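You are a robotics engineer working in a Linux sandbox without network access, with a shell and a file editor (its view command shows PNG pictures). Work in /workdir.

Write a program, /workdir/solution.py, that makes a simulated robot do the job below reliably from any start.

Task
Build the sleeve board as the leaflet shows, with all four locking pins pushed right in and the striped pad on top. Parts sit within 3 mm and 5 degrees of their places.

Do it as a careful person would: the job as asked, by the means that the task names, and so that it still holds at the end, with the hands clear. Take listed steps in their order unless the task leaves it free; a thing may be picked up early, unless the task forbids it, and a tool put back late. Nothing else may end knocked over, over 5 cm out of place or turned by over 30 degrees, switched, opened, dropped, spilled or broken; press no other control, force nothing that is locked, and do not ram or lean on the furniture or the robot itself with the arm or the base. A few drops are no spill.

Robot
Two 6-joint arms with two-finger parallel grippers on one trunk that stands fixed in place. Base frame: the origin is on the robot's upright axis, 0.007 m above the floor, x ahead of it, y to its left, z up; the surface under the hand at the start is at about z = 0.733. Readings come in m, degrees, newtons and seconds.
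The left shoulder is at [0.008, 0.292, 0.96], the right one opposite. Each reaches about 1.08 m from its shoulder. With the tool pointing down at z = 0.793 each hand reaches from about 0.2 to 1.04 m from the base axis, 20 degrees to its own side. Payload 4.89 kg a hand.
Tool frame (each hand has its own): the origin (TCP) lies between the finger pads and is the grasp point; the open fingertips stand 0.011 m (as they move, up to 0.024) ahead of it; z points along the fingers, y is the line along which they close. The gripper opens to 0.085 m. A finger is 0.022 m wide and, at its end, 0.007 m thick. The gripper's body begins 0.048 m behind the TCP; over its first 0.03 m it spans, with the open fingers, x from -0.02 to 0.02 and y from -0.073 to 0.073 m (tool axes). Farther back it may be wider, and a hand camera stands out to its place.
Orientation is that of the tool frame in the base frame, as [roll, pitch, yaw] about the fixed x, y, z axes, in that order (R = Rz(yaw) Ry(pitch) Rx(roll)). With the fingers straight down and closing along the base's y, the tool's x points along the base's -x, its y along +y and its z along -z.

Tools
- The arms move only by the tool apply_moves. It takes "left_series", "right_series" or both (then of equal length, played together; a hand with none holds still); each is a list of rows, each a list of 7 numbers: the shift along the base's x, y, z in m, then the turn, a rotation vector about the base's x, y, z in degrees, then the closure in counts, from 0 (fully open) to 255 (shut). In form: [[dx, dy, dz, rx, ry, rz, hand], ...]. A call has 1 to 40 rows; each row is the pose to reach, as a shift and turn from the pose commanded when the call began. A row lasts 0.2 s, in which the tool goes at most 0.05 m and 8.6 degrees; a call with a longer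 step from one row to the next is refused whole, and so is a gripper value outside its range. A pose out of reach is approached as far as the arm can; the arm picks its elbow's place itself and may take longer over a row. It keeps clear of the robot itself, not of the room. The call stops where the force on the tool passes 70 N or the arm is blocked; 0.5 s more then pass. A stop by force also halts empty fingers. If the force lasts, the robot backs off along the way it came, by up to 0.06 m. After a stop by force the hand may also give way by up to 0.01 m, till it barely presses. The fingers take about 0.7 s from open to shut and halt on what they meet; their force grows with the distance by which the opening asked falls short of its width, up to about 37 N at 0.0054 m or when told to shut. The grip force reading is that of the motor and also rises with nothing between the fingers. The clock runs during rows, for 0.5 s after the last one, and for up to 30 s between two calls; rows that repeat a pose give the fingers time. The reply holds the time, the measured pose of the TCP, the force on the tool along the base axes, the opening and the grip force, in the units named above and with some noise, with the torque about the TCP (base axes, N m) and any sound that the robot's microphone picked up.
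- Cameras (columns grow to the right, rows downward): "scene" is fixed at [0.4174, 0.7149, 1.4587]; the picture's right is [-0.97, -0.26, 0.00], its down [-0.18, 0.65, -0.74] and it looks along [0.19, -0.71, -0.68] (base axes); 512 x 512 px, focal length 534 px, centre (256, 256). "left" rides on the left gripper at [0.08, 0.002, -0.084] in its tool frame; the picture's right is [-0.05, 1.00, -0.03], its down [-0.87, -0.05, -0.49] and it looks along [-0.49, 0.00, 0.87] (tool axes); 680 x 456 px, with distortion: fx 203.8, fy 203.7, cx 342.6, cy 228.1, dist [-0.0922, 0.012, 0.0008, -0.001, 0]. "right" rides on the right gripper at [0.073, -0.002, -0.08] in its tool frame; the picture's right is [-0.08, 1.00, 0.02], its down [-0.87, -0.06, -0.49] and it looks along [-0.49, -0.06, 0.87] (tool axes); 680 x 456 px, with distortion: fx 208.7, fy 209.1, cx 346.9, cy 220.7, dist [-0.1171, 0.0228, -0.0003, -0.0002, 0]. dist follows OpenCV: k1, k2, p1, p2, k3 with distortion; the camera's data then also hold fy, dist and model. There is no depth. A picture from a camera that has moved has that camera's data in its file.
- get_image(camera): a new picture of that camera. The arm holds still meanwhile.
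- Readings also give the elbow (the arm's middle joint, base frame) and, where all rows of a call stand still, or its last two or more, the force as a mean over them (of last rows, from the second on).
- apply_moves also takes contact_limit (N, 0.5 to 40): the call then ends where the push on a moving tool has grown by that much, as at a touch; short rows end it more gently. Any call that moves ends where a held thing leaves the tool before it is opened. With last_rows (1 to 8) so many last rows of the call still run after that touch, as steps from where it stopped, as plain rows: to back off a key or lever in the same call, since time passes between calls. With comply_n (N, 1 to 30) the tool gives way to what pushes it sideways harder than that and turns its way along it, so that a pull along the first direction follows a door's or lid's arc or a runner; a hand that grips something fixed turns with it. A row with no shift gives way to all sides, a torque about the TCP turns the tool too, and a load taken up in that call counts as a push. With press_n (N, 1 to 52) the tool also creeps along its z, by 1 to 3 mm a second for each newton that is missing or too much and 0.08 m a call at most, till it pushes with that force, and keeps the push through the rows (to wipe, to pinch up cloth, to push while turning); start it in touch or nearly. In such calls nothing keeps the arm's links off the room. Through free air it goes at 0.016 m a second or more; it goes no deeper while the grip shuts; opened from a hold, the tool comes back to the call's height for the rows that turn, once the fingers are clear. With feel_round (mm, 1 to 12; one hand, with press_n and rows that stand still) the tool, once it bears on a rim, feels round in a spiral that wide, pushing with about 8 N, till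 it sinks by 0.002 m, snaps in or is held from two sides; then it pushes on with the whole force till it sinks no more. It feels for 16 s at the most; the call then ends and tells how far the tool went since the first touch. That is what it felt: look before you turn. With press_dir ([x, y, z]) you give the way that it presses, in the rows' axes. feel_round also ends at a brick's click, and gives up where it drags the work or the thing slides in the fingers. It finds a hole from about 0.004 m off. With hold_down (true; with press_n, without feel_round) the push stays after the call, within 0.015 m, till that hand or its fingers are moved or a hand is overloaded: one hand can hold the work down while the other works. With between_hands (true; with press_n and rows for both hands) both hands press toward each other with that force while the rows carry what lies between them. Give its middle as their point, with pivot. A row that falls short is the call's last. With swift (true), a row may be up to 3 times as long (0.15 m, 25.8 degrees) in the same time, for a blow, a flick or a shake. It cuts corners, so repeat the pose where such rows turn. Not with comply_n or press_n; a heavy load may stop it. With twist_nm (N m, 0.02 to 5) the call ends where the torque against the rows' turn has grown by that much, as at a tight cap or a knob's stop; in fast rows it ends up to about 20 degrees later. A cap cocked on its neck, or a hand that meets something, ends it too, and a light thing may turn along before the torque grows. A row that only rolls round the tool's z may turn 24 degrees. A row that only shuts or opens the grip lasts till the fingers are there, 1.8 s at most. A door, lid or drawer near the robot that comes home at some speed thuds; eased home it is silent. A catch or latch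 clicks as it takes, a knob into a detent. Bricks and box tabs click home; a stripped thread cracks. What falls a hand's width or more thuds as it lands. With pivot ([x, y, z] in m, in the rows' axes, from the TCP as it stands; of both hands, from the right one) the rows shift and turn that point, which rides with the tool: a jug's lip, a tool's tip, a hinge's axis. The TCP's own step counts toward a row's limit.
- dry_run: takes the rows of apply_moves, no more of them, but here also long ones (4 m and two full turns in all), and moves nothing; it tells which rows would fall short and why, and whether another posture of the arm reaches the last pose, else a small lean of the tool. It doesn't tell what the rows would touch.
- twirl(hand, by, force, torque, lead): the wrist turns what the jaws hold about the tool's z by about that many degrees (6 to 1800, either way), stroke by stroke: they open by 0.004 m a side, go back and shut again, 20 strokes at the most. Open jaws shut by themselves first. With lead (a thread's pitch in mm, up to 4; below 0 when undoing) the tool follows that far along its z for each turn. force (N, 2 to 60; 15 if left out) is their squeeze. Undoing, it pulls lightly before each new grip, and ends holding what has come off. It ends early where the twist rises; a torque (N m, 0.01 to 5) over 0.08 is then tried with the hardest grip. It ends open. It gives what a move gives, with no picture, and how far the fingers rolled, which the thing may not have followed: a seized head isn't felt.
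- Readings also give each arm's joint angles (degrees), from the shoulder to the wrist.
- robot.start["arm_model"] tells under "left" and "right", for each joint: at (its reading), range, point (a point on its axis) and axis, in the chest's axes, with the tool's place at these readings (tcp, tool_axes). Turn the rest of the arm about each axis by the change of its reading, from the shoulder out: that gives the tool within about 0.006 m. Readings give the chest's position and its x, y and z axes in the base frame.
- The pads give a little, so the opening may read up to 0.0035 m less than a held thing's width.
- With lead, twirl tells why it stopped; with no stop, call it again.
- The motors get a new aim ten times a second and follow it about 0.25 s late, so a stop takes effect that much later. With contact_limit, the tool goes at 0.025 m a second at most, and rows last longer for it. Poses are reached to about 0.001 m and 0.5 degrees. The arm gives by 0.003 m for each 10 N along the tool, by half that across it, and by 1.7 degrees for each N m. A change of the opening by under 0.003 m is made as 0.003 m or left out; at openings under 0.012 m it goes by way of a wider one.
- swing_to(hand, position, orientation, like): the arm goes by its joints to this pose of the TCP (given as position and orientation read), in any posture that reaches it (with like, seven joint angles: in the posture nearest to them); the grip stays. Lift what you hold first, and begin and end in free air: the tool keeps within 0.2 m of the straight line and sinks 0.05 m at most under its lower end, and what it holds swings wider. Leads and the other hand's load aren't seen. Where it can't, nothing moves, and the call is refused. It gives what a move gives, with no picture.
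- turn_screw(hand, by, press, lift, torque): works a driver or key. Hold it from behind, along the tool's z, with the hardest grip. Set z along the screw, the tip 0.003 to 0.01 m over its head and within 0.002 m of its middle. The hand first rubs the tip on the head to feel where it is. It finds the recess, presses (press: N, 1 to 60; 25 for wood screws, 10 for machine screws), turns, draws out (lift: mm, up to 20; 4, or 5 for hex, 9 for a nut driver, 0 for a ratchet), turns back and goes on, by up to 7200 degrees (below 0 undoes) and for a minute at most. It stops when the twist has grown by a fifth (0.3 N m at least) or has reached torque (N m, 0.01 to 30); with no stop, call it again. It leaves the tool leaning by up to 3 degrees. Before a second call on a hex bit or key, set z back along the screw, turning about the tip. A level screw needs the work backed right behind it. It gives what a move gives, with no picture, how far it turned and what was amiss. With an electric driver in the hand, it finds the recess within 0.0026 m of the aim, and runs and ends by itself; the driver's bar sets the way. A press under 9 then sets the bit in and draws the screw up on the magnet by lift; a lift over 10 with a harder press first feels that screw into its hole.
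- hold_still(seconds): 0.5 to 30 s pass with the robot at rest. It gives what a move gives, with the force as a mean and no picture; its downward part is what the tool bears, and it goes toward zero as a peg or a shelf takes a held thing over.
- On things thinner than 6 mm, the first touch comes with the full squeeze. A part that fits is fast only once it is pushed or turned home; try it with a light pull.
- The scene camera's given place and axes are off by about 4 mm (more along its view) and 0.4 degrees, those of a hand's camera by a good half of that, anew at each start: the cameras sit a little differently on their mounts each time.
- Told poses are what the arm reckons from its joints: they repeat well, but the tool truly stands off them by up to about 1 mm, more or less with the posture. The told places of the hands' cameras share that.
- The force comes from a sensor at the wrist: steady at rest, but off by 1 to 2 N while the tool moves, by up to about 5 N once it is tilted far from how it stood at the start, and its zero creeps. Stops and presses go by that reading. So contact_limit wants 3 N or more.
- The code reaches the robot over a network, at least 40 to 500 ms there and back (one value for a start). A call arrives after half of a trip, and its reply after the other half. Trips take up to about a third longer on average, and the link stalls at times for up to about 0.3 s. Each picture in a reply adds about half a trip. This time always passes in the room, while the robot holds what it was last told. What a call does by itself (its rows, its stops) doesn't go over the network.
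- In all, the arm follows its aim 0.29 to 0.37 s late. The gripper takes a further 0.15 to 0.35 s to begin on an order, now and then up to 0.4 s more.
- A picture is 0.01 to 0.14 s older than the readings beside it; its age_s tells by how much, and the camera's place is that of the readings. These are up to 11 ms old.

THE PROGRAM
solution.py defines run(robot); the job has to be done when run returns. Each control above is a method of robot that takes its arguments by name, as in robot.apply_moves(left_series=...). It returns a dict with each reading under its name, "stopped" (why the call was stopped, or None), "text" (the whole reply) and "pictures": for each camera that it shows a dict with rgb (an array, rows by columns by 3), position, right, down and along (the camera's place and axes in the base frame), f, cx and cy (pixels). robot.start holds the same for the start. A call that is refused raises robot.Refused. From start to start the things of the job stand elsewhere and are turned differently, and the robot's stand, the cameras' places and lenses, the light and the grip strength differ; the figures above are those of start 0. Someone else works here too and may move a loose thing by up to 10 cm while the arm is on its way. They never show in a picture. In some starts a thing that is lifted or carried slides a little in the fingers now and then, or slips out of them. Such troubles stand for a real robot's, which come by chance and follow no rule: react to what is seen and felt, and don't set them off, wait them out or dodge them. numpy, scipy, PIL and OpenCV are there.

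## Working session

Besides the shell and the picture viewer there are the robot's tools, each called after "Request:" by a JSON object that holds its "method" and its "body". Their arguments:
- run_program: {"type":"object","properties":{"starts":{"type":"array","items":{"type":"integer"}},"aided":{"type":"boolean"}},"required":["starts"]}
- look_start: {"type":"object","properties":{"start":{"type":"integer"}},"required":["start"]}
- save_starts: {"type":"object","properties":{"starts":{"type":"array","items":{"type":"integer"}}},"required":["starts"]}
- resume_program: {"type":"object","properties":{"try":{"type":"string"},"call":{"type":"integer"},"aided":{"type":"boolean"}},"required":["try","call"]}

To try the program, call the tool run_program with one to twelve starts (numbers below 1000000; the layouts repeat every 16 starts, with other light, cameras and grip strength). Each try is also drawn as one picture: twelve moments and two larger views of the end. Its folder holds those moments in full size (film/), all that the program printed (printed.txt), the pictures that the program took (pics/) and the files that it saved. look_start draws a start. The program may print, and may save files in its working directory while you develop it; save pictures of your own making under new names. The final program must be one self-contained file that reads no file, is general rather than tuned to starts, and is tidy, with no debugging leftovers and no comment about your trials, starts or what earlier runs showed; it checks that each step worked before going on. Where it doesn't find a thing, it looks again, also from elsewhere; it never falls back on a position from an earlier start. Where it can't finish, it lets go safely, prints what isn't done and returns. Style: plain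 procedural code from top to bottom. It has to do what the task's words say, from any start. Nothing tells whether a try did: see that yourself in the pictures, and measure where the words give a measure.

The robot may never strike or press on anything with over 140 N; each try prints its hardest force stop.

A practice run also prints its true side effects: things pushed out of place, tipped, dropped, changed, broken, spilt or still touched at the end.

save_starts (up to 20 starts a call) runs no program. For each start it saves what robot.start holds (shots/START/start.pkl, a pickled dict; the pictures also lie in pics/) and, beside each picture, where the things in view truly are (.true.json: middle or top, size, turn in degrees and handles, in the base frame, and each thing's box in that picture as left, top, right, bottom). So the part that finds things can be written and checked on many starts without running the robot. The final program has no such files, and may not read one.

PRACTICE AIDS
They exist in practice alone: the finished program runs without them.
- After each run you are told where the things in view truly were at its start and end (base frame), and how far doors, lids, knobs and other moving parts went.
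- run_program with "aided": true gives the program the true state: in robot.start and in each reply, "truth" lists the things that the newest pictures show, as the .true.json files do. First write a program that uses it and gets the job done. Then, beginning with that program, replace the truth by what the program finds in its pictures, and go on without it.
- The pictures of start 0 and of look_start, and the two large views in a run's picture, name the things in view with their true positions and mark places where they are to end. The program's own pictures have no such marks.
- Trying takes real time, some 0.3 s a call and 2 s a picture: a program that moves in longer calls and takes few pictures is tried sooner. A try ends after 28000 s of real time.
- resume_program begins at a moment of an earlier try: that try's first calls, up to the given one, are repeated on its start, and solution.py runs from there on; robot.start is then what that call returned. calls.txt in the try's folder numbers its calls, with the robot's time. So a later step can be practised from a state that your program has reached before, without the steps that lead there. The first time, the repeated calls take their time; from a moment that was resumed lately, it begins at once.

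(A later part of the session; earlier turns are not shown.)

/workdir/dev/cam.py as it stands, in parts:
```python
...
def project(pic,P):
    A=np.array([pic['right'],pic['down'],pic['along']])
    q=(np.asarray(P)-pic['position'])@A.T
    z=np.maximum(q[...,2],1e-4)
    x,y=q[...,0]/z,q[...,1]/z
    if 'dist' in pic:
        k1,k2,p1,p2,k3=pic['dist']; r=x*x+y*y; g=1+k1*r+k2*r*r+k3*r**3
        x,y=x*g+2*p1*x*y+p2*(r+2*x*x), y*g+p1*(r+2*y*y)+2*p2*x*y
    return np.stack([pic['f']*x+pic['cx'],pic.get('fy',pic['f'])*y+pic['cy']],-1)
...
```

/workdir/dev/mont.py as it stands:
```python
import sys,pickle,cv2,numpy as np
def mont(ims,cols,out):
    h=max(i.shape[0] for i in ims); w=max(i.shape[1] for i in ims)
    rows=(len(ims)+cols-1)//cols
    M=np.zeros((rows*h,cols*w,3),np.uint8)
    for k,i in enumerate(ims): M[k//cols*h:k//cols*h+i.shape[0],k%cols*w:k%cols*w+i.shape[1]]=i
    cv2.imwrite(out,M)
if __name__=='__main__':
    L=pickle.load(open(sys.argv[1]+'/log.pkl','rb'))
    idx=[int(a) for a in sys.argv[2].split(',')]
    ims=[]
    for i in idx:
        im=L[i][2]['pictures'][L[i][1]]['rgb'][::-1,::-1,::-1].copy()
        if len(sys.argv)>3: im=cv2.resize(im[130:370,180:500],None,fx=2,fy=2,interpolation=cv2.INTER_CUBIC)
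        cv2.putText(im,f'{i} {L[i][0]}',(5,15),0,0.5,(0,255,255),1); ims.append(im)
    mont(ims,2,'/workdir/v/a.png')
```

View /workdir/v/a.png

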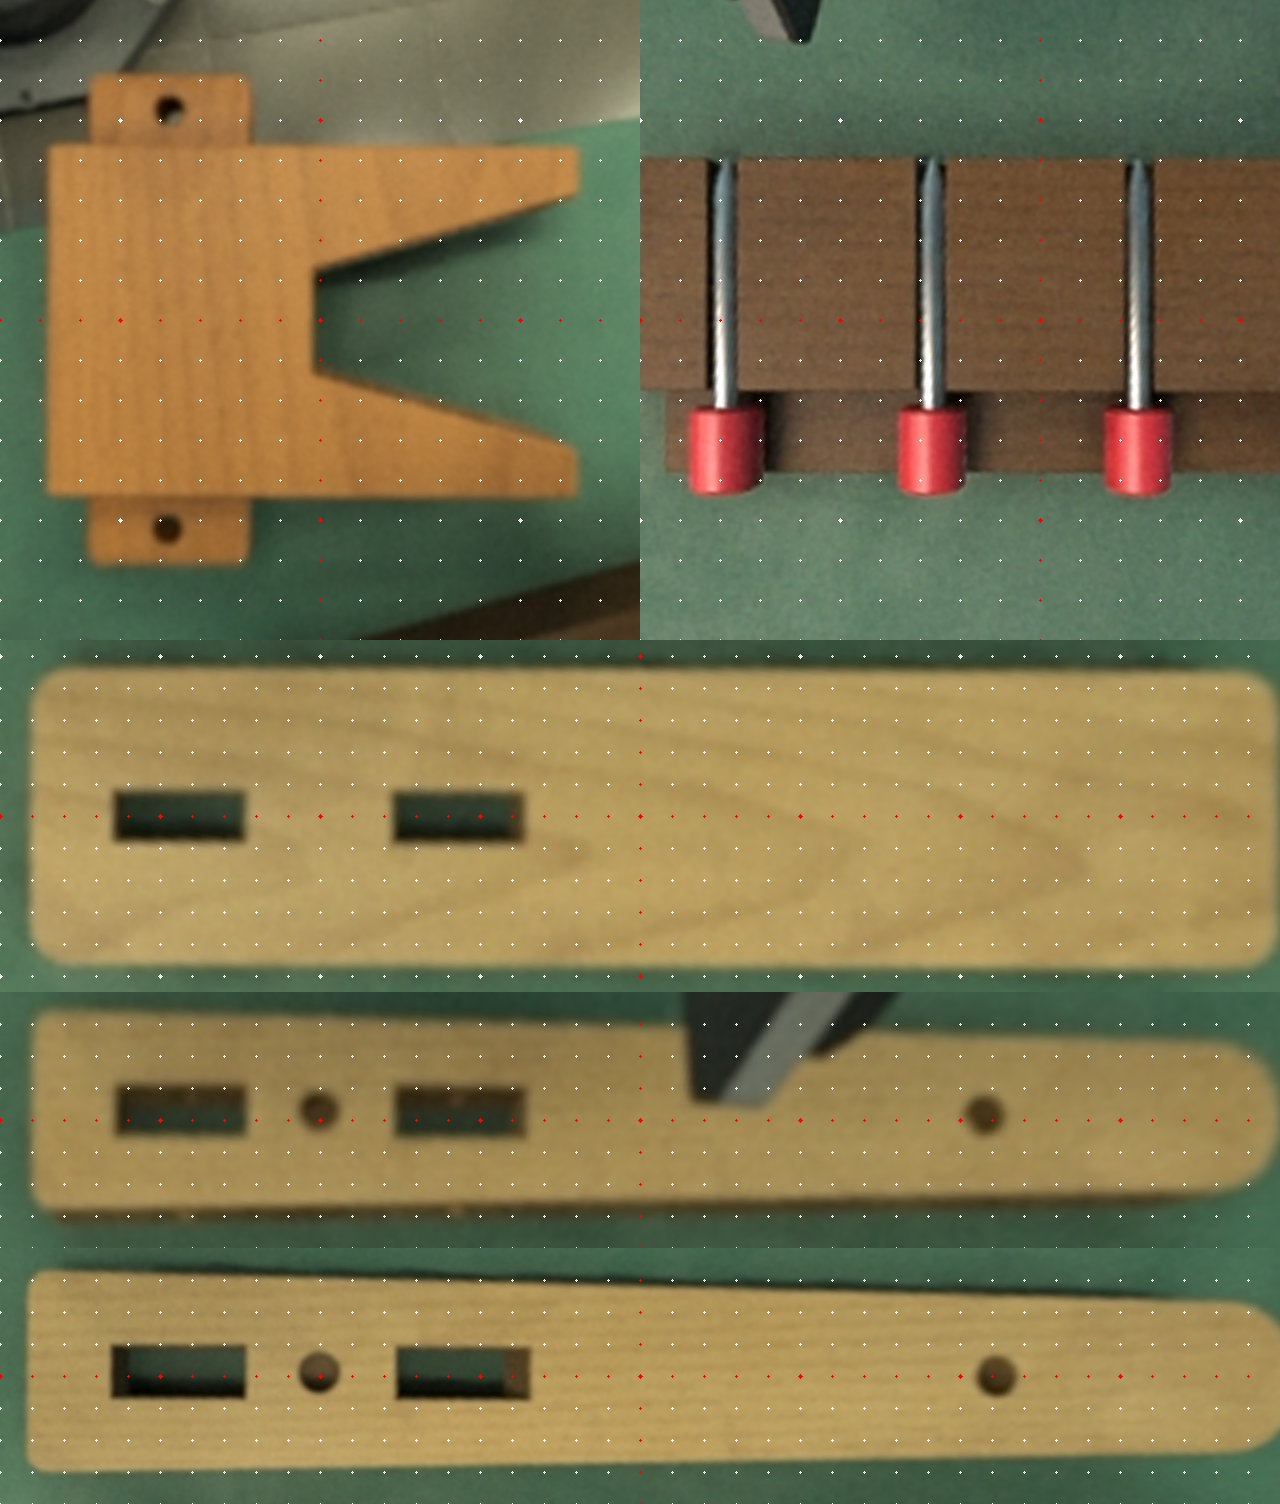

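Request:
{"method": "save_starts", "body": {"starts": [16,17,18,19,20,24,25,27,32,33,36,40,41,100,101,1000,1001,5003,77777,999999]}}

```text
shots/16: start.pkl, pics/000_scene.true.json, pics/000_right.true.json, pics/000_left.true.json
shots/17: start.pkl, pics/000_scene.true.json, pics/000_right.true.json, pics/000_left.true.json
shots/18: start.pkl, pics/000_scene.true.json, pics/000_right.true.json, pics/000_left.true.json
shots/19: start.pkl, pics/000_scene.true.json, pics/000_right.true.json, pics/000_left.true.json
shots/20: start.pkl, pics/000_scene.true.json, pics/000_right.true.json, pics/000_left.true.json
shots/24: start.pkl, pics/000_scene.true.json, pics/000_right.true.json, pics/000_left.true.json
shots/25: start.pkl, pics/000_scene.true.json, pics/000_right.true.json, pics/000_left.true.json
shots/27: start.pkl, pics/000_scene.true.json, pics/000_right.true.json, pics/000_left.true.json
shots/32: start.pkl, pics/000_scene.true.json, pics/000_right.true.json, pics/000_left.true.json
shots/33: start.pkl, pics/000_scene.true.json, pics/000_right.true.json, pics/000_left.true.json
shots/36: start.pkl, pics/000_scene.true.json, pics/000_right.true.json, pics/000_left.true.json
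shots/40: start.pkl, pics/000_scene.true.json, pics/000_right.true.json, pics/000_left.true.json
shots/41: start.pkl, pics/000_scene.true.json, pics/000_right.true.json, pics/000_left.true.json
shots/100: start.pkl, pics/000_scene.true.json, pics/000_right.true.json, pics/000_left.true.json
shots/101: start.pkl, pics/000_scene.true.json, pics/000_right.true.json, pics/000_left.true.json
shots/1000: start.pkl, pics/000_scene.true.json, pics/000_right.true.json, pics/000_left.true.json
shots/1001: start.pkl, pics/000_scene.true.json, pics/000_right.true.json, pics/000_left.true.json
shots/5003: start.pkl, pics/000_scene.true.json, pics/000_right.true.json, pics/000_left.true.json
shots/77777: start.pkl, pics/000_scene.true.json, pics/000_right.true.json, pics/000_left.true.json
shots/999999: start.pkl, pics/000_scene.true.json, pics/000_right.true.json, pics/000_left.true.json
```

```bash
cd /workdir && cat > dev/truth.py <<'EOF'
import json
def truth(i):
    seen={}
    for c in ['left','right','scene']:
        for t in json.load(open(f'/workdir/shots/{i}/pics/000_{c}.true.json'))['things']:
            seen[(t['name'],tuple(t['centre']))]=t
    return [t for k,t in sorted(seen.items())]
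EOF
python3 -c "
import sys,os; sys.path.insert(0,'dev')
from truth import *
for i in sorted([int(a) for a in os.listdir('shots')],key=lambda i:(i%16,i)):
    if i%16 not in (0,1,4,8,9,11,15): continue
    print(i%16,i,' '.join('%s%s %d/%d'%(t['name'][:4],[round(x*1000) for x in t['centre'][:2]],t['yaw'],t['tilt'])+(' L%d z%d'%(t['size'][0]*1000,t['foot_top_z'][0]*1000) if t['name']=='base board' else '') for t in truth(i) if t['name'] in('base board','knee post','straight post','striped pad','dowel')).replace(', ',','))
"
```

```text
0 0 base[633,-68] -87/0 L405 z733 dowe[497,-272] 139/0 dowe[540,-95] 176/0 knee[563,299] -90/13 stra[519,53] 129/0 stri[863,-101] -87/0
0 16 base[633,-68] -87/0 L405 z733 dowe[497,-272] 139/0 dowe[540,-95] 176/0 knee[566,290] -90/13 stra[519,53] 129/0 stri[863,-101] -87/0
0 32 base[633,-68] -87/0 L405 z733 dowe[497,-272] 139/0 dowe[540,-95] 176/0 knee[563,293] -90/13 stra[519,53] 129/0 stri[863,-101] -87/0
1 1 base[473,58] -106/0 L367 z750 dowe[618,-228] 172/0 dowe[673,-302] 60/0 knee[814,333] -107/90 stra[452,304] -112/0 stri[614,116] -94/0
1 17 base[473,57] -106/0 L367 z750 dowe[618,-228] 172/0 dowe[673,-302] 60/0 knee[814,332] -107/90 stra[453,304] -112/0 stri[615,115] -94/0
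1 33 base[473,58] -106/0 L367 z750 dowe[618,-228] 172/0 dowe[673,-302] 60/0 knee[814,333] -107/90 stra[452,304] -112/0 stri[614,116] -94/0
1 77777 base[473,58] -106/0 L367 z750 dowe[618,-228] 172/0 dowe[673,-302] 60/0 knee[814,333] -107/90 stra[452,304] -112/0 stri[614,116] -94/0
4 4 base[751,50] -87/0 L380 z737 dowe[806,-434] -40/0 dowe[863,-283] 173/0 knee[944,522] 99/13 stra[653,352] 9/0 stri[985,-51] -79/0
4 20 base[751,50] -87/0 L380 z737 dowe[806,-434] -40/0 dowe[863,-283] 173/0 knee[948,522] 97/13 stra[653,352] 9/0 stri[985,-51] -79/0
4 36 base[751,50] -87/0 L380 z737 dowe[806,-434] -40/0 dowe[863,-283] 173/0 knee[946,523] 99/13 stra[653,352] 9/0 stri[985,-51] -79/0
4 100 base[751,50] -87/0 L380 z737 dowe[806,-434] -40/0 dowe[863,-283] 173/0 knee[946,521] 99/13 stra[653,352] 9/0 stri[985,-51] -79/0
8 8 base[558,73] 83/0 L386 z740 dowe[558,-207] 121/0 dowe[878,-274] 170/0 knee[456,332] -122/13 stra[895,312] -12/0 stri[804,56] -87/0
8 24 base[558,73] 83/0 L386 z740 dowe[558,-207] 121/0 dowe[878,-274] 170/0 knee[458,336] -123/13 stra[895,312] -12/0 stri[804,56] -87/0
8 40 base[558,73] 83/0 L386 z740 dowe[558,-207] 121/0 dowe[878,-274] 170/0 knee[460,338] -122/13 stra[895,312] -12/0 stri[804,56] -87/0
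8 1000 base[558,73] 83/0 L386 z740 dowe[558,-207] 121/0 dowe[878,-274] 170/0 knee[460,339] -122/13 stra[895,312] -12/0 stri[804,56] -87/0
9 9 base[634,-66] -81/0 L405 z731 dowe[508,-185] 168/0 dowe[677,-357] -65/0 knee[681,351] -105/5 stra[512,123] -115/0 stri[839,-32] -97/0
9 25 base[634,-66] -81/0 L405 z731 dowe[508,-185] 168/0 dowe[677,-357] -65/0 knee[682,351] -105/5 stra[512,123] -115/0 stri[839,-32] -97/0
9 41 base[634,-66] -81/0 L405 z731 dowe[508,-185] 168/0 dowe[677,-357] -65/0 knee[681,350] -105/5 stra[512,123] -115/0 stri[839,-32] -97/0
9 1001 base[634,-66] -81/0 L405 z731 dowe[508,-185] 168/0 dowe[677,-357] -65/0 knee[681,350] -106/5 stra[512,123] -115/0 stri[839,-32] -97/0
11 11 base[541,-83] -97/0 L380 z744 dowe[644,-382] 164/0 dowe[685,-367] -47/0 knee[773,333] -63/4 stra[549,280] -48/0 stri[770,-137] -110/0
11 27 base[541,-83] -97/0 L380 z744 dowe[644,-382] 164/0 dowe[685,-367] -47/0 knee[773,331] -62/4 stra[549,280] -48/0 stri[770,-137] -110/0
11 5003 base[541,-83] -97/0 L380 z744 dowe[644,-382] 164/0 dowe[685,-367] -47/0 knee[772,331] -63/4 stra[549,280] -48/0 stri[770,-137] -110/0
15 15 base[637,-29] -105/0 L385 z737 dowe[614,-265] 93/0 dowe[827,-351] 150/0 knee[812,398] -12/13 stra[870,257] -106/0 stri[733,-82] -102/0
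15 999999 base[637,-29] -105/0 L385 z737 dowe[614,-265] 93/0 dowe[827,-351] 150/0 knee[811,399] -12/13 stra[870,257] -106/0 stri[733,-82] -102/0
```

```bash
cd /workdir && mkdir -p src && cat > src/10_geometry.py <<'EOF'
# ---------------------------------------------------------------- geometry

def unit(v):
    v = np.asarray(v, float)
    return v / np.maximum(np.linalg.norm(v, axis=-1, keepdims=True), 1e-12)


def turn(axis, degrees):
    return Rotation.from_rotvec(np.asarray(axis, float) * np.radians(degrees)).as_matrix()


def rotvec(R):
    return Rotation.from_matrix(R).as_rotvec(degrees=True)


def frame(p=(0, 0, 0), R=np.eye(3)):
    T = np.eye(4)
    T[:3, :3], T[:3, 3] = R, p
    return T


def inverse(T):
    return frame(-T[:3, :3].T @ T[:3, 3], T[:3, :3].T)


def place(T, points):
    return np.asarray(points, float) @ T[:3, :3].T + T[:3, 3]


def shifted(T, by):
    return frame(T[:3, 3] + by, T[:3, :3])


def heading(v):
    return np.degrees(np.arctan2(v[1], v[0]))


def angle_between(a, b):
    return np.degrees(np.arccos(np.clip(unit(a) @ unit(b), -1, 1)))


def swing(a, b):
    """The smallest rotation that takes direction a to direction b."""
    return turn(unit(np.cross(a, b)), angle_between(a, b))


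def apart(A, B):
    """Distance and angle between two poses."""
    return np.linalg.norm(A[:3, 3] - B[:3, 3]), np.linalg.norm(rotvec(A[:3, :3] @ B[:3, :3].T))


EOF
cat > src/00_head.py <<'EOF'
"""Builds the sleeve board: base, two posts, two pins, arm board, two pins, two dowels, pad."""
import itertools

import cv2
import numpy as np
from scipy import ndimage
from scipy.spatial import ConvexHull
from scipy.spatial.transform import Rotation

X, Y, Z = np.eye(3)
HANDS = ("left", "right")

EOF
cat > dev/geofit.py <<'EOF'
exec(open('/workdir/src/00_head.py').read()+open('/workdir/src/10_geometry.py').read())
import pickle,sys
def rounded(corners,radii,n=6):
    out=[]; c=np.array(corners,float)
    for i,r in enumerate(radii):
        a,b=unit(c[i-1]-c[i]),unit(c[(i+1)%len(c)]-c[i])
        half=np.arccos(a@b)/2; m=c[i]+unit(a+b)*r/np.sin(half)
        p=c[i]+a*r/np.tan(half)-m; t=np.arctan2(p[1],p[0])+np.linspace(0,np.pi-2*half,n)
        out+=list(m+r*np.c_[np.cos(t),np.sin(t)])
    return np.array(out)
def slab(o,z0,z1): return np.array([[x,y,z] for x,y in o for z in (z0,z1)])
def box(xs,ys,zs): return np.array(list(itertools.product(xs,ys,zs)),float)
def ring(c,a,b,r,n=20):
    t=np.arange(n)*2*np.pi/n; return np.array(c)+r*(np.outer(np.cos(t),a)+np.outer(np.sin(t),b))
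def lathe(prof): return np.vstack([ring([0,0,z],X,Y,r) for z,r in prof])
D=dict(bw=.045,bt=.023,br=.012,s1=-.145,s2=-.06,sl=.0205,sw=.0083,bhz=.012,hr=.0035,aw0=.03,aw1=.022,ar0=.006,ar1=.02,at=.02,d1=-.1025,d2=.1,dr=.0063,ahz=.011,
 ph=.042,pt=.016,tl=.02,tw=.008,th=.062,tc=.0015,tcz=.003,thz=.053,kb=-.03,kw=.034,kf=.098,kn=.012,kt=.031,pw=.028,thr=.0035,
 hl=.02,hd=.008,sr=.003,tr=.0015,tlen=.006,pl=.08,dw=.006,dl=.013,dc=.0015,dcz=.003,pw0=.03,pw1=.022,pr0=.006,pr1=.02,pdt=.02,pdl=.19,al=.19)
def shapes(D):
    d=type('o',(),D)
    slot=lambda x,z:(np.array([[x-d.sl,-d.sw,z],[x+d.sl,-d.sw,z],[x+d.sl,d.sw,z],[x-d.sl,d.sw,z]]),Z)
    hw=lambda x:d.aw0+(d.aw1-d.aw0)*(x+.19)/.38
    ten=[np.vstack([box((-d.tl,d.tl),(-d.tw,d.tw),(k*d.ph,k*(d.th-d.tcz))),box((-d.tl+d.tc,d.tl-d.tc),(-d.tw+d.tc,d.tw-d.tc),(k*d.th,))]) for k in(-1,1)]
    th=[(ring([0,j*d.tw,k*d.thz],X,Z,d.thr,12),j*Y) for k in(-1,1) for j in(-1,1)]
    horn=lambda k:np.array([[x,y,k*z] for x,z in((d.kw,d.kn),(d.kf,d.kt),(d.kf,d.ph),(d.kw,d.ph)) for y in(-d.pt,d.pt)])
    return dict(
     base=([slab(rounded([(-.19,-d.bw),(.19,-d.bw),(.19,d.bw),(-.19,d.bw)],[d.br]*4),0,d.bt)],[slot(d.s1,d.bt),slot(d.s2,d.bt)]+[(ring([x,j*d.bw,d.bhz],X,Z,d.hr,12),j*Y) for x in(d.s1,d.s2) for j in(-1,1)]),
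     arm=([slab(rounded([(-.19,-d.aw0),(d.al,-d.aw1),(d.al,d.aw1),(-.19,d.aw0)],[d.ar0,d.ar1,d.ar1,d.ar0]),0,d.at)],[slot(d.s1,d.at),slot(d.s2,d.at)]+[(ring([x,0,d.at],X,Y,d.dr,16),Z) for x in(d.d1,d.d2)]+[(ring([x,j*hw(x),d.ahz],X,Z,d.hr,12),j*Y) for x in(d.s1,d.s2) for j in(-1,1)]),
     pad=([slab(rounded([(-d.pdl,-d.pw0),(d.pdl,-d.pw1),(d.pdl,d.pw1),(-d.pdl,d.pw0)],[d.pr0,d.pr1,d.pr1,d.pr0]),0,d.pdt)],[]),
     post=([box((-d.pw,d.pw),(-d.pt,d.pt),(-d.ph,d.ph))]+ten,th),
     knee=([box((d.kb,d.kw),(-d.pt,d.pt),(-d.ph,d.ph)),horn(1),horn(-1)]+ten,th),
     pin=([lathe([(0,d.hd),(d.hl,d.hd)]),lathe([(d.hl,d.sr),(d.pl-d.tlen,d.sr),(d.pl,d.tr)])],[]),
     dowel=([lathe([(-d.dl,d.dw-d.dc),(-d.dl+d.dcz,d.dw),(d.dl-d.dcz,d.dw),(d.dl,d.dw-d.dc)])],[]))
def verts(sh): return np.vstack(list(sh[0])+[m for m,_ in sh[1]])
def build(sh):
    pieces,marks=sh; hulls=[ConvexHull(v) for v in pieces]; planes=[np.unique(h.equations.round(6),axis=0) for h in hulls]
    V=verts(sh); rows=[]; off=0
    def add(i,j,n1,n2,sharp,own):
        n=max(1,int(round(np.linalg.norm(V[i]-V[j])/.0025)))
        for t in (np.arange(n)+.5)/n:
            p=V[i]*(1-t)+V[j]*t
            if own>=0 and any((pl[:,:3]@p+pl[:,3]).max()<1e-5 for k,pl in enumerate(planes) if k!=own): continue
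            rows.append([i,j,t,*n1,*n2,sharp])
    for k,h in enumerate(hulls):
        for f,nb in enumerate(h.neighbors):
            for c,g in enumerate(nb):
                n1,n2=h.equations[f,:3],h.equations[g,:3]
                if g>f and n1@n2<.9999:
                    i,j=np.delete(h.simplices[f],c); add(i+off,j+off,n1,n2,n1@n2<.6,k)
        off+=len(h.points)
    for m,n in marks:
        for i in range(len(m)): add(off+i,off+(i+1)%len(m),n,n,1,-1)
        off+=len(m)
    r=np.array(rows); i,j=r[:,0].astype(int),r[:,1].astype(int); t=r[:,2:3]
    return dict(i=i,j=j,t=t,p=V[i]*(1-t)+V[j]*t,d=unit(V[j]-V[i]),n1=r[:,3:6],n2=r[:,6:9],sharp=r[:,9]>0,planes=planes)
def mkview(pic,hand,gamma):
    R=np.array([pic['right'],pic['down'],pic['along']]).T; u,_,vt=np.linalg.svd(R)
    return dict(T=frame(pic['position'],u@vt),hand=hand,pic=pic,im=((pic['rgb']/255.)**gamma*255).astype(np.float32),e=np.zeros(6))
def cam(v,C): 
    c=C[v['hand']]; return v['T']@frame(c[:3]+v['e'][:3],Rotation.from_rotvec(c[3:6]+v['e'][3:]).as_matrix())
def proj(v,C,P):
    pic=v['pic']; q=place(inverse(cam(v,C)),P); z=np.maximum(q[...,2],1e-3); x,y=q[...,0]/z,q[...,1]/z
    c=C[v['hand']]
    k1,k2,p1,p2,k3=pic['dist']; r=np.minimum(x*x+y*y,9); g=1+(k1+c[9])*r+k2*r*r
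    x,y=x*g+2*p1*x*y+p2*(r+2*x*x), y*g+p1*(r+2*y*y)+2*p2*x*y
    return np.stack([pic['f']*(1+c[6])*x+pic['cx']+c[7],pic['fy']*(1+c[6])*y+pic['cy']+c[8]],-1)
def hidden(eye,P,T,s,planes):
    Ti=inverse(T); e=place(Ti,eye)/s; Q=place(Ti,P)/s; out=np.zeros(len(P),bool)
    for pl in planes:
        a=pl[:,:3]@e+pl[:,3]+3e-4; b=Q@pl[:,:3].T+pl[:,3]+3e-4
        t=a/np.where(abs(a-b)<1e-12,1e-12,a-b)
        out|=np.where(b<a,t,0).max(1).clip(0)<np.minimum(np.where(b>=a,t,1).min(1),1)
    return out
def measure(v,C,o,objs,M,s,rng):
    m=M[o['kind']]; T=o['T']; eye=cam(v,C)[:3,3]; P=place(T,m['p']*s); to=unit(eye-P)@T[:3,:3]
    f1,f2=(to*m['n1']).sum(1),(to*m['n2']).sum(1)
    ok=np.where(m['sharp'],(np.maximum(f1,f2)>.25)&((np.minimum(f1,f2)<0)|(np.minimum(f1,f2)>.2)),f1*f2<0)
    uv=proj(v,C,P); ok&=(uv[:,0]>30)&(uv[:,0]<650)&(uv[:,1]>15)&(uv[:,1]<330)&(place(inverse(cam(v,C)),P)[:,2]>.03)&(np.linalg.norm(P-eye,axis=1)<.42)
    idx=np.flatnonzero(ok)
    for q in objs:
        if len(idx): idx=idx[~hidden(eye,P[idx],q['T'],s,M[q['kind']]['planes'])]
    idx=idx[~MASK[v['hand']][uv[idx,1].astype(int),uv[idx,0].astype(int)]]
    if len(idx)<5: return None
    uv=uv[idx]; t=unit(proj(v,C,P[idx]+1e-4*m['d'][idx]@T[:3,:3].T)-uv); n=np.c_[-t[:,1],t[:,0]]
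    ks=np.arange(-rng-1,rng+1.01,.5); prof=0
    for a in(-1,0,1):
        q=(uv[:,None]+n[:,None]*ks[None,:,None]+a*t[:,None]).astype(np.float32); prof=prof+cv2.remap(v['im'],q[...,0],q[...,1],cv2.INTER_CUBIC)/3
    g=np.linalg.norm(prof[:,3:]-prof[:,:-3],axis=2); kk=(ks[3:]+ks[:-3])/2
    peak=(g[:,1:-1]>=g[:,:-2])&(g[:,1:-1]>=g[:,2:]); sc=g[:,1:-1]*peak*np.exp(-.5*(kk[1:-1]/rng)**2); b=sc.argmax(1)+1; r=np.arange(len(b))
    g0,g1,g2=g[r,b-1],g[r,b],g[r,b+1]; off=kk[b]+.25*(g0-g2)/np.minimum(g0-2*g1+g2,-1e-6)
    good=(sc.max(1)>0)&(g1>5)
    return idx[good],n[good],off[good],np.minimum(g1[good]/20,1),uv[good]
def solve(views,objs,C,s,D,free,ranges,intr=(1e-6,1e-6,1e-6,1e-6),ssig=1e-6):
    for rng in ranges:
        SH=shapes(D); M={k:build(x) for k,x in SH.items()}
        fr=free if rng<=3 else []
        dV={p:{k:(verts(x)-verts(SH[k]))/1e-5 for k,x in shapes({**D,p:D[p]+1e-5}).items()} for p in fr}
        no=6*len(objs); nv=no+21; nd=nv+6*len(views); N=nd+len(fr); H=np.zeros((N,N)); B=np.zeros(N); res=[]
        for vi,v in enumerate(views):
            v['pts']=[]
            for oi,o in enumerate(objs):
                r=measure(v,C,o,objs,M,s,rng)
                if r is None: continue
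                idx,n,off,w,uv=r; m=M[o['kind']]; T=o['T']; P=place(T,m['p'][idx]*s); K=cam(v,C)
                g=np.stack([((proj(v,C,P+1e-5*e)-uv)*n).sum(1)/1e-5 for e in np.eye(3)],1)
                J=np.zeros((len(idx),N)); J[:,6*oi:6*oi+3]=g; J[:,6*oi+3:6*oi+6]=np.cross(P-T[:3,3],g)
                jc=np.c_[-g@K[:3,:3],-np.cross(P-K[:3,3],g)@K[:3,:3]]; c0=no+10*HANDS.index(v['hand'])
                J[:,c0:c0+6]=jc; rad=uv-[v['pic']['cx'],v['pic']['cy']]; J[:,c0+6]=(rad*n).sum(1); J[:,c0+7:c0+9]=n
                q=place(inverse(K),P); xy=q[:,:2]/q[:,2:]; J[:,c0+9]=v['pic']['f']*(xy*n).sum(1)*(xy**2).sum(1)
                J[:,no+20]=(g*(P-T[:3,3])).sum(1)/s; J[:,nv+6*vi:nv+6*vi+6]=jc
                for pi,p in enumerate(fr):
                    dv=dV[p][o['kind']]; dp=dv[m['i'][idx]]*(1-m['t'][idx])+dv[m['j'][idx]]*m['t'][idx]; J[:,nd+pi]=(g*(s*dp@T[:3,:3].T)).sum(1)
                w=w/(1+(off/(rng*.2))**2)/(rng*.25)**2; H+=J.T@(J*w[:,None]); B+=J.T@(w*off); res.append(off); v['pts'].append((uv,n,off))
        sig=np.r_[np.tile([.02]*3+[.1]*3,len(objs)),np.tile([.004]*3+[.005]*3+list(intr),2),ssig,np.tile([.0003]*3+[.0005]*3,len(views)),[.002]*len(fr)]
        cur=np.r_[np.zeros(no),C['left'],C['right'],0,np.concatenate([v['e'] for v in views]),np.zeros(len(fr))]
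        for oi,o in enumerate(objs):
            if rng>3 or o['kind']=='dowel': sig[6*oi+3:6*oi+5]=1e-5
        cur[no+7:no+9]+=.5; cur[no+17:no+19]+=.5
        Hh=H+np.diag(sig**-2.); dx=np.linalg.solve(Hh,B-cur/sig**2); sd=np.sqrt(np.diag(np.linalg.inv(Hh)))
        for oi,o in enumerate(objs): o['T']=frame(o['T'][:3,3]+dx[6*oi:6*oi+3],Rotation.from_rotvec(dx[6*oi+3:6*oi+6]).as_matrix()@o['T'][:3,:3])
        C['left']+=dx[no:no+10]; C['right']+=dx[no+10:no+20]; s+=dx[no+20]
        for vi,v in enumerate(views): v['e']+=dx[nv+6*vi:nv+6*vi+6]
        for pi,p in enumerate(fr): D[p]+=dx[nd+pi]
        res=np.concatenate(res); print(rng,len(res),'med',np.median(abs(res)).round(3),end='; ')
    print()
    return s,dict(zip(fr,sd[nd:]))
if __name__=='__main__':
    np.set_printoptions(precision=4,suppress=True,linewidth=160)
    L=pickle.load(open('runs/004_start14/log.pkl','rb'))
    gamma=float(sys.argv[1])
    views=[mkview(r['pictures'][c],c,gamma) for t,c,r in L if t!='hand']
    MASK={h:ndimage.binary_dilation(ndimage.binary_opening(np.median([v['pic']['rgb'].max(2).astype(int)-v['pic']['rgb'].min(2) for v in views if v['hand']==h],0)<16,iterations=2)&(np.arange(456)[:,None]>215),iterations=8) for h in HANDS}
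    z=.7462
    objs=[dict(kind='base',T=frame([.671,-.025,z],turn(Z,-85))),dict(kind='arm',T=frame([.776,-.016,z],turn(Z,-86))),dict(kind='pad',T=frame([.89,-.043,z],turn(Z,-86))),
      dict(kind='post',T=frame([.868,.291,z+.062],turn(Z,-173))),dict(kind='knee',T=frame([.547,.29,z+.016],turn(Z,79)@turn(X,90))@frame([-.034,0,0])),dict(kind='dowel',T=frame([.875,-.276,z+.013])),dict(kind='dowel',T=frame([.795,-.459,z+.013]))]
    objs+=[dict(kind='pin',T=frame([x,y,.763],turn(Z,7)@turn(Y,90))@frame([0,0,-.04])) for x,y in((.698,-.292),(.704,-.342),(.71,-.392),(.716,-.441))]
    C={h:np.r_[np.zeros(7),-.5,-.5,0] for h in HANDS}
    intr=(.02,3,3,.01) if len(sys.argv)>2 else (1e-6,)*4
    s,sd=solve(views,objs,C,1.0026,D,list(D),[8,8,6,5,4,3,3,2,2,2,2],intr)
    print(C,s); print({k:f'{1000*v:.2f}' for k,v in D.items()})
    for o in objs: print(o['kind'],o['T'][:3,3],Rotation.from_matrix(o['T'][:3,:3]).as_euler('xyz',degrees=True) if o['kind']!='pin' else o['T'][:3,2])
    print('view err rms',np.sqrt(np.mean([v['e']**2 for v in views],0))*1000)
    from mont import mont
    ims=[]
    for i in (4,10,15,23):
        v=views[i]; im=cv2.resize(v['pic']['rgb'][...,::-1],None,fx=2,fy=2,interpolation=cv2.INTER_CUBIC)
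        for uv,n,off in v['pts']:
            for a,b in zip(uv,off): im[int(a[1]*2+1),int(a[0]*2+1)]=(0,255,0) if abs(b)<.5 else (0,0,255)
        ims.append(im[::-1,::-1][260:740,360:1000])
    mont(ims,2,'v/a.png')
EOF
time python3 dev/geofit.py 1.0; python3 dev/geofit.py 1.0 i
```

```text
8 26985 med 2.399; 8 26727 med 1.22; 6 26579 med 0.638; 5 26566 med 0.434; 4 26471 med 0.36; 3 26362 med 0.327; 3 26448 med 0.181; 2 26157 med 0.163; 2 26162 med 0.15; 2 26177 med 0.146; 2 26187 med 0.146; 
{'left': array([ 0.0026, -0.0019,  0.0065, -0.0039, -0.0024,  0.0002, -0.    , -0.5   , -0.5   , -0.    ]), 'right': array([-0.0006, -0.0004,  0.0025, -0.0034, -0.0026,  0.0006,  0.    , -0.5   , -0.5   ,  0.    ])} 1.0026000542239815
{'bw': '45.15', 'bt': '19.57', 'br': '12.43', 's1': '-144.84', 's2': '-59.83', 'sl': '20.11', 'sw': '7.94', 'bhz': '10.14', 'hr': '3.31', 'aw0': '30.23', 'aw1': '22.23', 'ar0': '6.63', 'ar1': '20.83', 'at': '19.62', 'd1': '-102.77', 'd2': '100.14', 'dr': '6.14', 'ahz': '9.84', 'ph': '42.14', 'pt': '15.38', 'tl': '20.07', 'tw': '7.98', 'th': '61.98', 'tc': '1.34', 'tcz': '3.82', 'thz': '52.65', 'kb': '-27.61', 'kw': '36.02', 'kf': '99.64', 'kn': '12.71', 'kt': '30.75', 'pw': '27.45', 'thr': '3.49', 'hl': '19.87', 'hd': '8.11', 'sr': '2.19', 'tr': '0.32', 'tlen': '6.39', 'pl': '79.76', 'dw': '6.03', 'dl': '12.94', 'dc': '1.60', 'dcz': '3.40', 'pw0': '29.44', 'pw1': '21.32', 'pr0': '5.64', 'pr1': '19.31', 'pdt': '17.62', 'pdl': '189.83', 'al': '190.34'}
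base [ 0.6714 -0.0246  0.7498] [  0.1659  -0.0467 -85.1944]
arm [ 0.7769 -0.016   0.747 ] [  0.2847  -0.0333 -86.2923]
pad [ 0.8905 -0.0428  0.7483] [  1.4452  -0.0943 -86.0755]
post [0.868  0.2906 0.8089] [   0.0501    0.2957 -173.4908]
knee [0.54   0.2545 0.7621] [89.8475 -0.1107 78.7344]
dowel [ 0.8753 -0.2756  0.7599] [-0.     -0.      0.7583]
dowel [ 0.7954 -0.4593  0.7594] [-0.     -0.     -5.8653]
pin [ 0.6587 -0.2955  0.7621] [0.9922 0.1234 0.0154]
pin [ 0.6647 -0.346   0.7624] [0.9922 0.1227 0.0217]
pin [ 0.6709 -0.3964  0.7628] [0.9924 0.1217 0.02  ]
pin [ 0.6767 -0.4466  0.7631] [0.9929 0.1184 0.0129]
view err rms [0.187  0.2651 0.2834 0.2468 0.2474 0.3054]
8 26985 med 2.399; 8 26787 med 1.096; 6 26705 med 0.572; 5 26621 med 0.478; 4 26527 med 0.417; 3 26360 med 0.365; 3 26478 med 0.204; 2 26152 med 0.167; 2 26163 med 0.149; 2 26174 med 0.146; 2 26173 med 0.145; 
{'left': array([ 0.0027, -0.0017,  0.0064, -0.0043, -0.0022,  0.0003,  0.0006, -0.2882, -0.3026, -0.    ]), 'right': array([-0.0006, -0.0006,  0.0022, -0.001 , -0.0008,  0.0003,  0.0008, -0.1254, -1.1902,  0.0018])} 1.0026000243525077
{'bw': '45.14', 'bt': '19.56', 'br': '12.42', 's1': '-144.84', 's2': '-59.82', 'sl': '20.11', 'sw': '7.95', 'bhz': '10.12', 'hr': '3.31', 'aw0': '30.23', 'aw1': '22.22', 'ar0': '6.63', 'ar1': '20.81', 'at': '19.61', 'd1': '-102.77', 'd2': '100.20', 'dr': '6.14', 'ahz': '9.84', 'ph': '42.14', 'pt': '15.38', 'tl': '20.06', 'tw': '7.99', 'th': '61.98', 'tc': '1.34', 'tcz': '3.83', 'thz': '52.65', 'kb': '-27.62', 'kw': '36.01', 'kf': '99.62', 'kn': '12.71', 'kt': '30.75', 'pw': '27.46', 'thr': '3.48', 'hl': '19.85', 'hd': '8.11', 'sr': '2.22', 'tr': '0.27', 'tlen': '6.38', 'pl': '79.89', 'dw': '6.01', 'dl': '12.89', 'dc': '1.55', 'dcz': '3.32', 'pw0': '29.42', 'pw1': '21.30',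 'pr0': '5.64', 'pr1': '19.31', 'pdt': '17.67', 'pdl': '189.79', 'al': '190.33'}
base [ 0.6714 -0.0245  0.7498] [  0.1691  -0.0485 -85.2048]
arm [ 0.7768 -0.0161  0.747 ] [  0.2787  -0.0354 -86.3068]
pad [ 0.8904 -0.0428  0.7483] [  1.4695  -0.091  -86.0894]
post [0.8681 0.2906 0.8089] [   0.0799    0.2752 -173.5025]
knee [0.5401 0.2545 0.7621] [89.8499 -0.1118 78.7301]
dowel [ 0.8752 -0.2755  0.76  ] [-0.     -0.      1.0636]
dowel [ 0.7955 -0.4592  0.7593] [-0.     -0.     -5.3752]
pin [ 0.6586 -0.2954  0.7621] [0.9923 0.1228 0.0156]
pin [ 0.6646 -0.346   0.7624] [0.9922 0.1233 0.0209]
pin [ 0.6709 -0.3964  0.7628] [0.9923 0.1222 0.0197]
pin [ 0.6767 -0.4468  0.763 ] [0.9927 0.12   0.0124]
view err rms [0.1836 0.2644 0.2772 0.2434 0.2657 0.3109]
real	0m10.471s
user	0m18.498s
sys	0m0.535s
```

```bash
cd /workdir && export OPENBLAS_NUM_THREADS=1; python3 dev/geofit.py 2.0 | tail -n +2 | head -5; python3 -c "
import sys; sys.path.insert(0,'dev')
from mont import *
L=pickle.load(open('runs/004_start14/log.pkl','rb')); P=[r['pictures'][c]['rgb'][::-1,::-1,::-1] for _,c,r in L]
def z(i,x,y,w=80,h=60): 
    x=180+x//2; y=130+y//2
    return cv2.resize(P[i][y-h//2:y+h//2,x-w//2:x+w//2],(400,300),interpolation=cv2.INTER_CUBIC)
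mont([z(32,160,210),z(32,300,220,56,42),z(28,450,370),z(28,250,410),z(15,230,150),z(23,270,220),z(10,130,390,120,90),z(2,420,330),z(26,340,150)],3,'v/a.png')
"
```

```text
{'left': array([ 0.0026, -0.0019,  0.0063, -0.0043, -0.0025,  0.0002, -0.    , -0.5   , -0.5   ,  0.    ]), 'right': array([-0.0007, -0.0004,  0.0025, -0.0034, -0.0024,  0.0003,  0.    , -0.5   , -0.5   ,  0.    ])} 1.0025999526642504
{'bw': '44.93', 'bt': '19.49', 'br': '12.10', 's1': '-145.00', 's2': '-59.96', 'sl': '20.42', 'sw': '8.30', 'bhz': '9.78', 'hr': '3.55', 'aw0': '30.02', 'aw1': '21.98', 'ar0': '6.29', 'ar1': '20.16', 'at': '20.07', 'd1': '-102.95', 'd2': '100.12', 'dr': '6.46', 'ahz': '10.11', 'ph': '41.98', 'pt': '15.53', 'tl': '19.94', 'tw': '7.96', 'th': '61.87', 'tc': '1.26', 'tcz': '4.17', 'thz': '52.71', 'kb': '-27.45', 'kw': '35.69', 'kf': '99.71', 'kn': '13.04', 'kt': '31.02', 'pw': '27.62', 'thr': '3.93', 'hl': '19.61', 'hd': '7.95', 'sr': '2.04', 'tr': '0.33', 'tlen': '6.83', 'pl': '79.51', 'dw': '5.90', 'dl': '13.00', 'dc': '1.53', 'dcz': '3.33', 'pw0': '29.24', 'pw1': '21.15', 'pr0': '5.36', 'pr1': '18.85', 'pdt': '17.92', 'pdl': '189.63', 'al': '190.11'}
base [ 0.6713 -0.0247  0.7499] [  0.1416  -0.0488 -85.1979]
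arm [ 0.7768 -0.0162  0.7466] [  0.1736  -0.0297 -86.2871]
pad [ 0.8906 -0.0428  0.748 ] [  1.2954  -0.0602 -86.0289]
```

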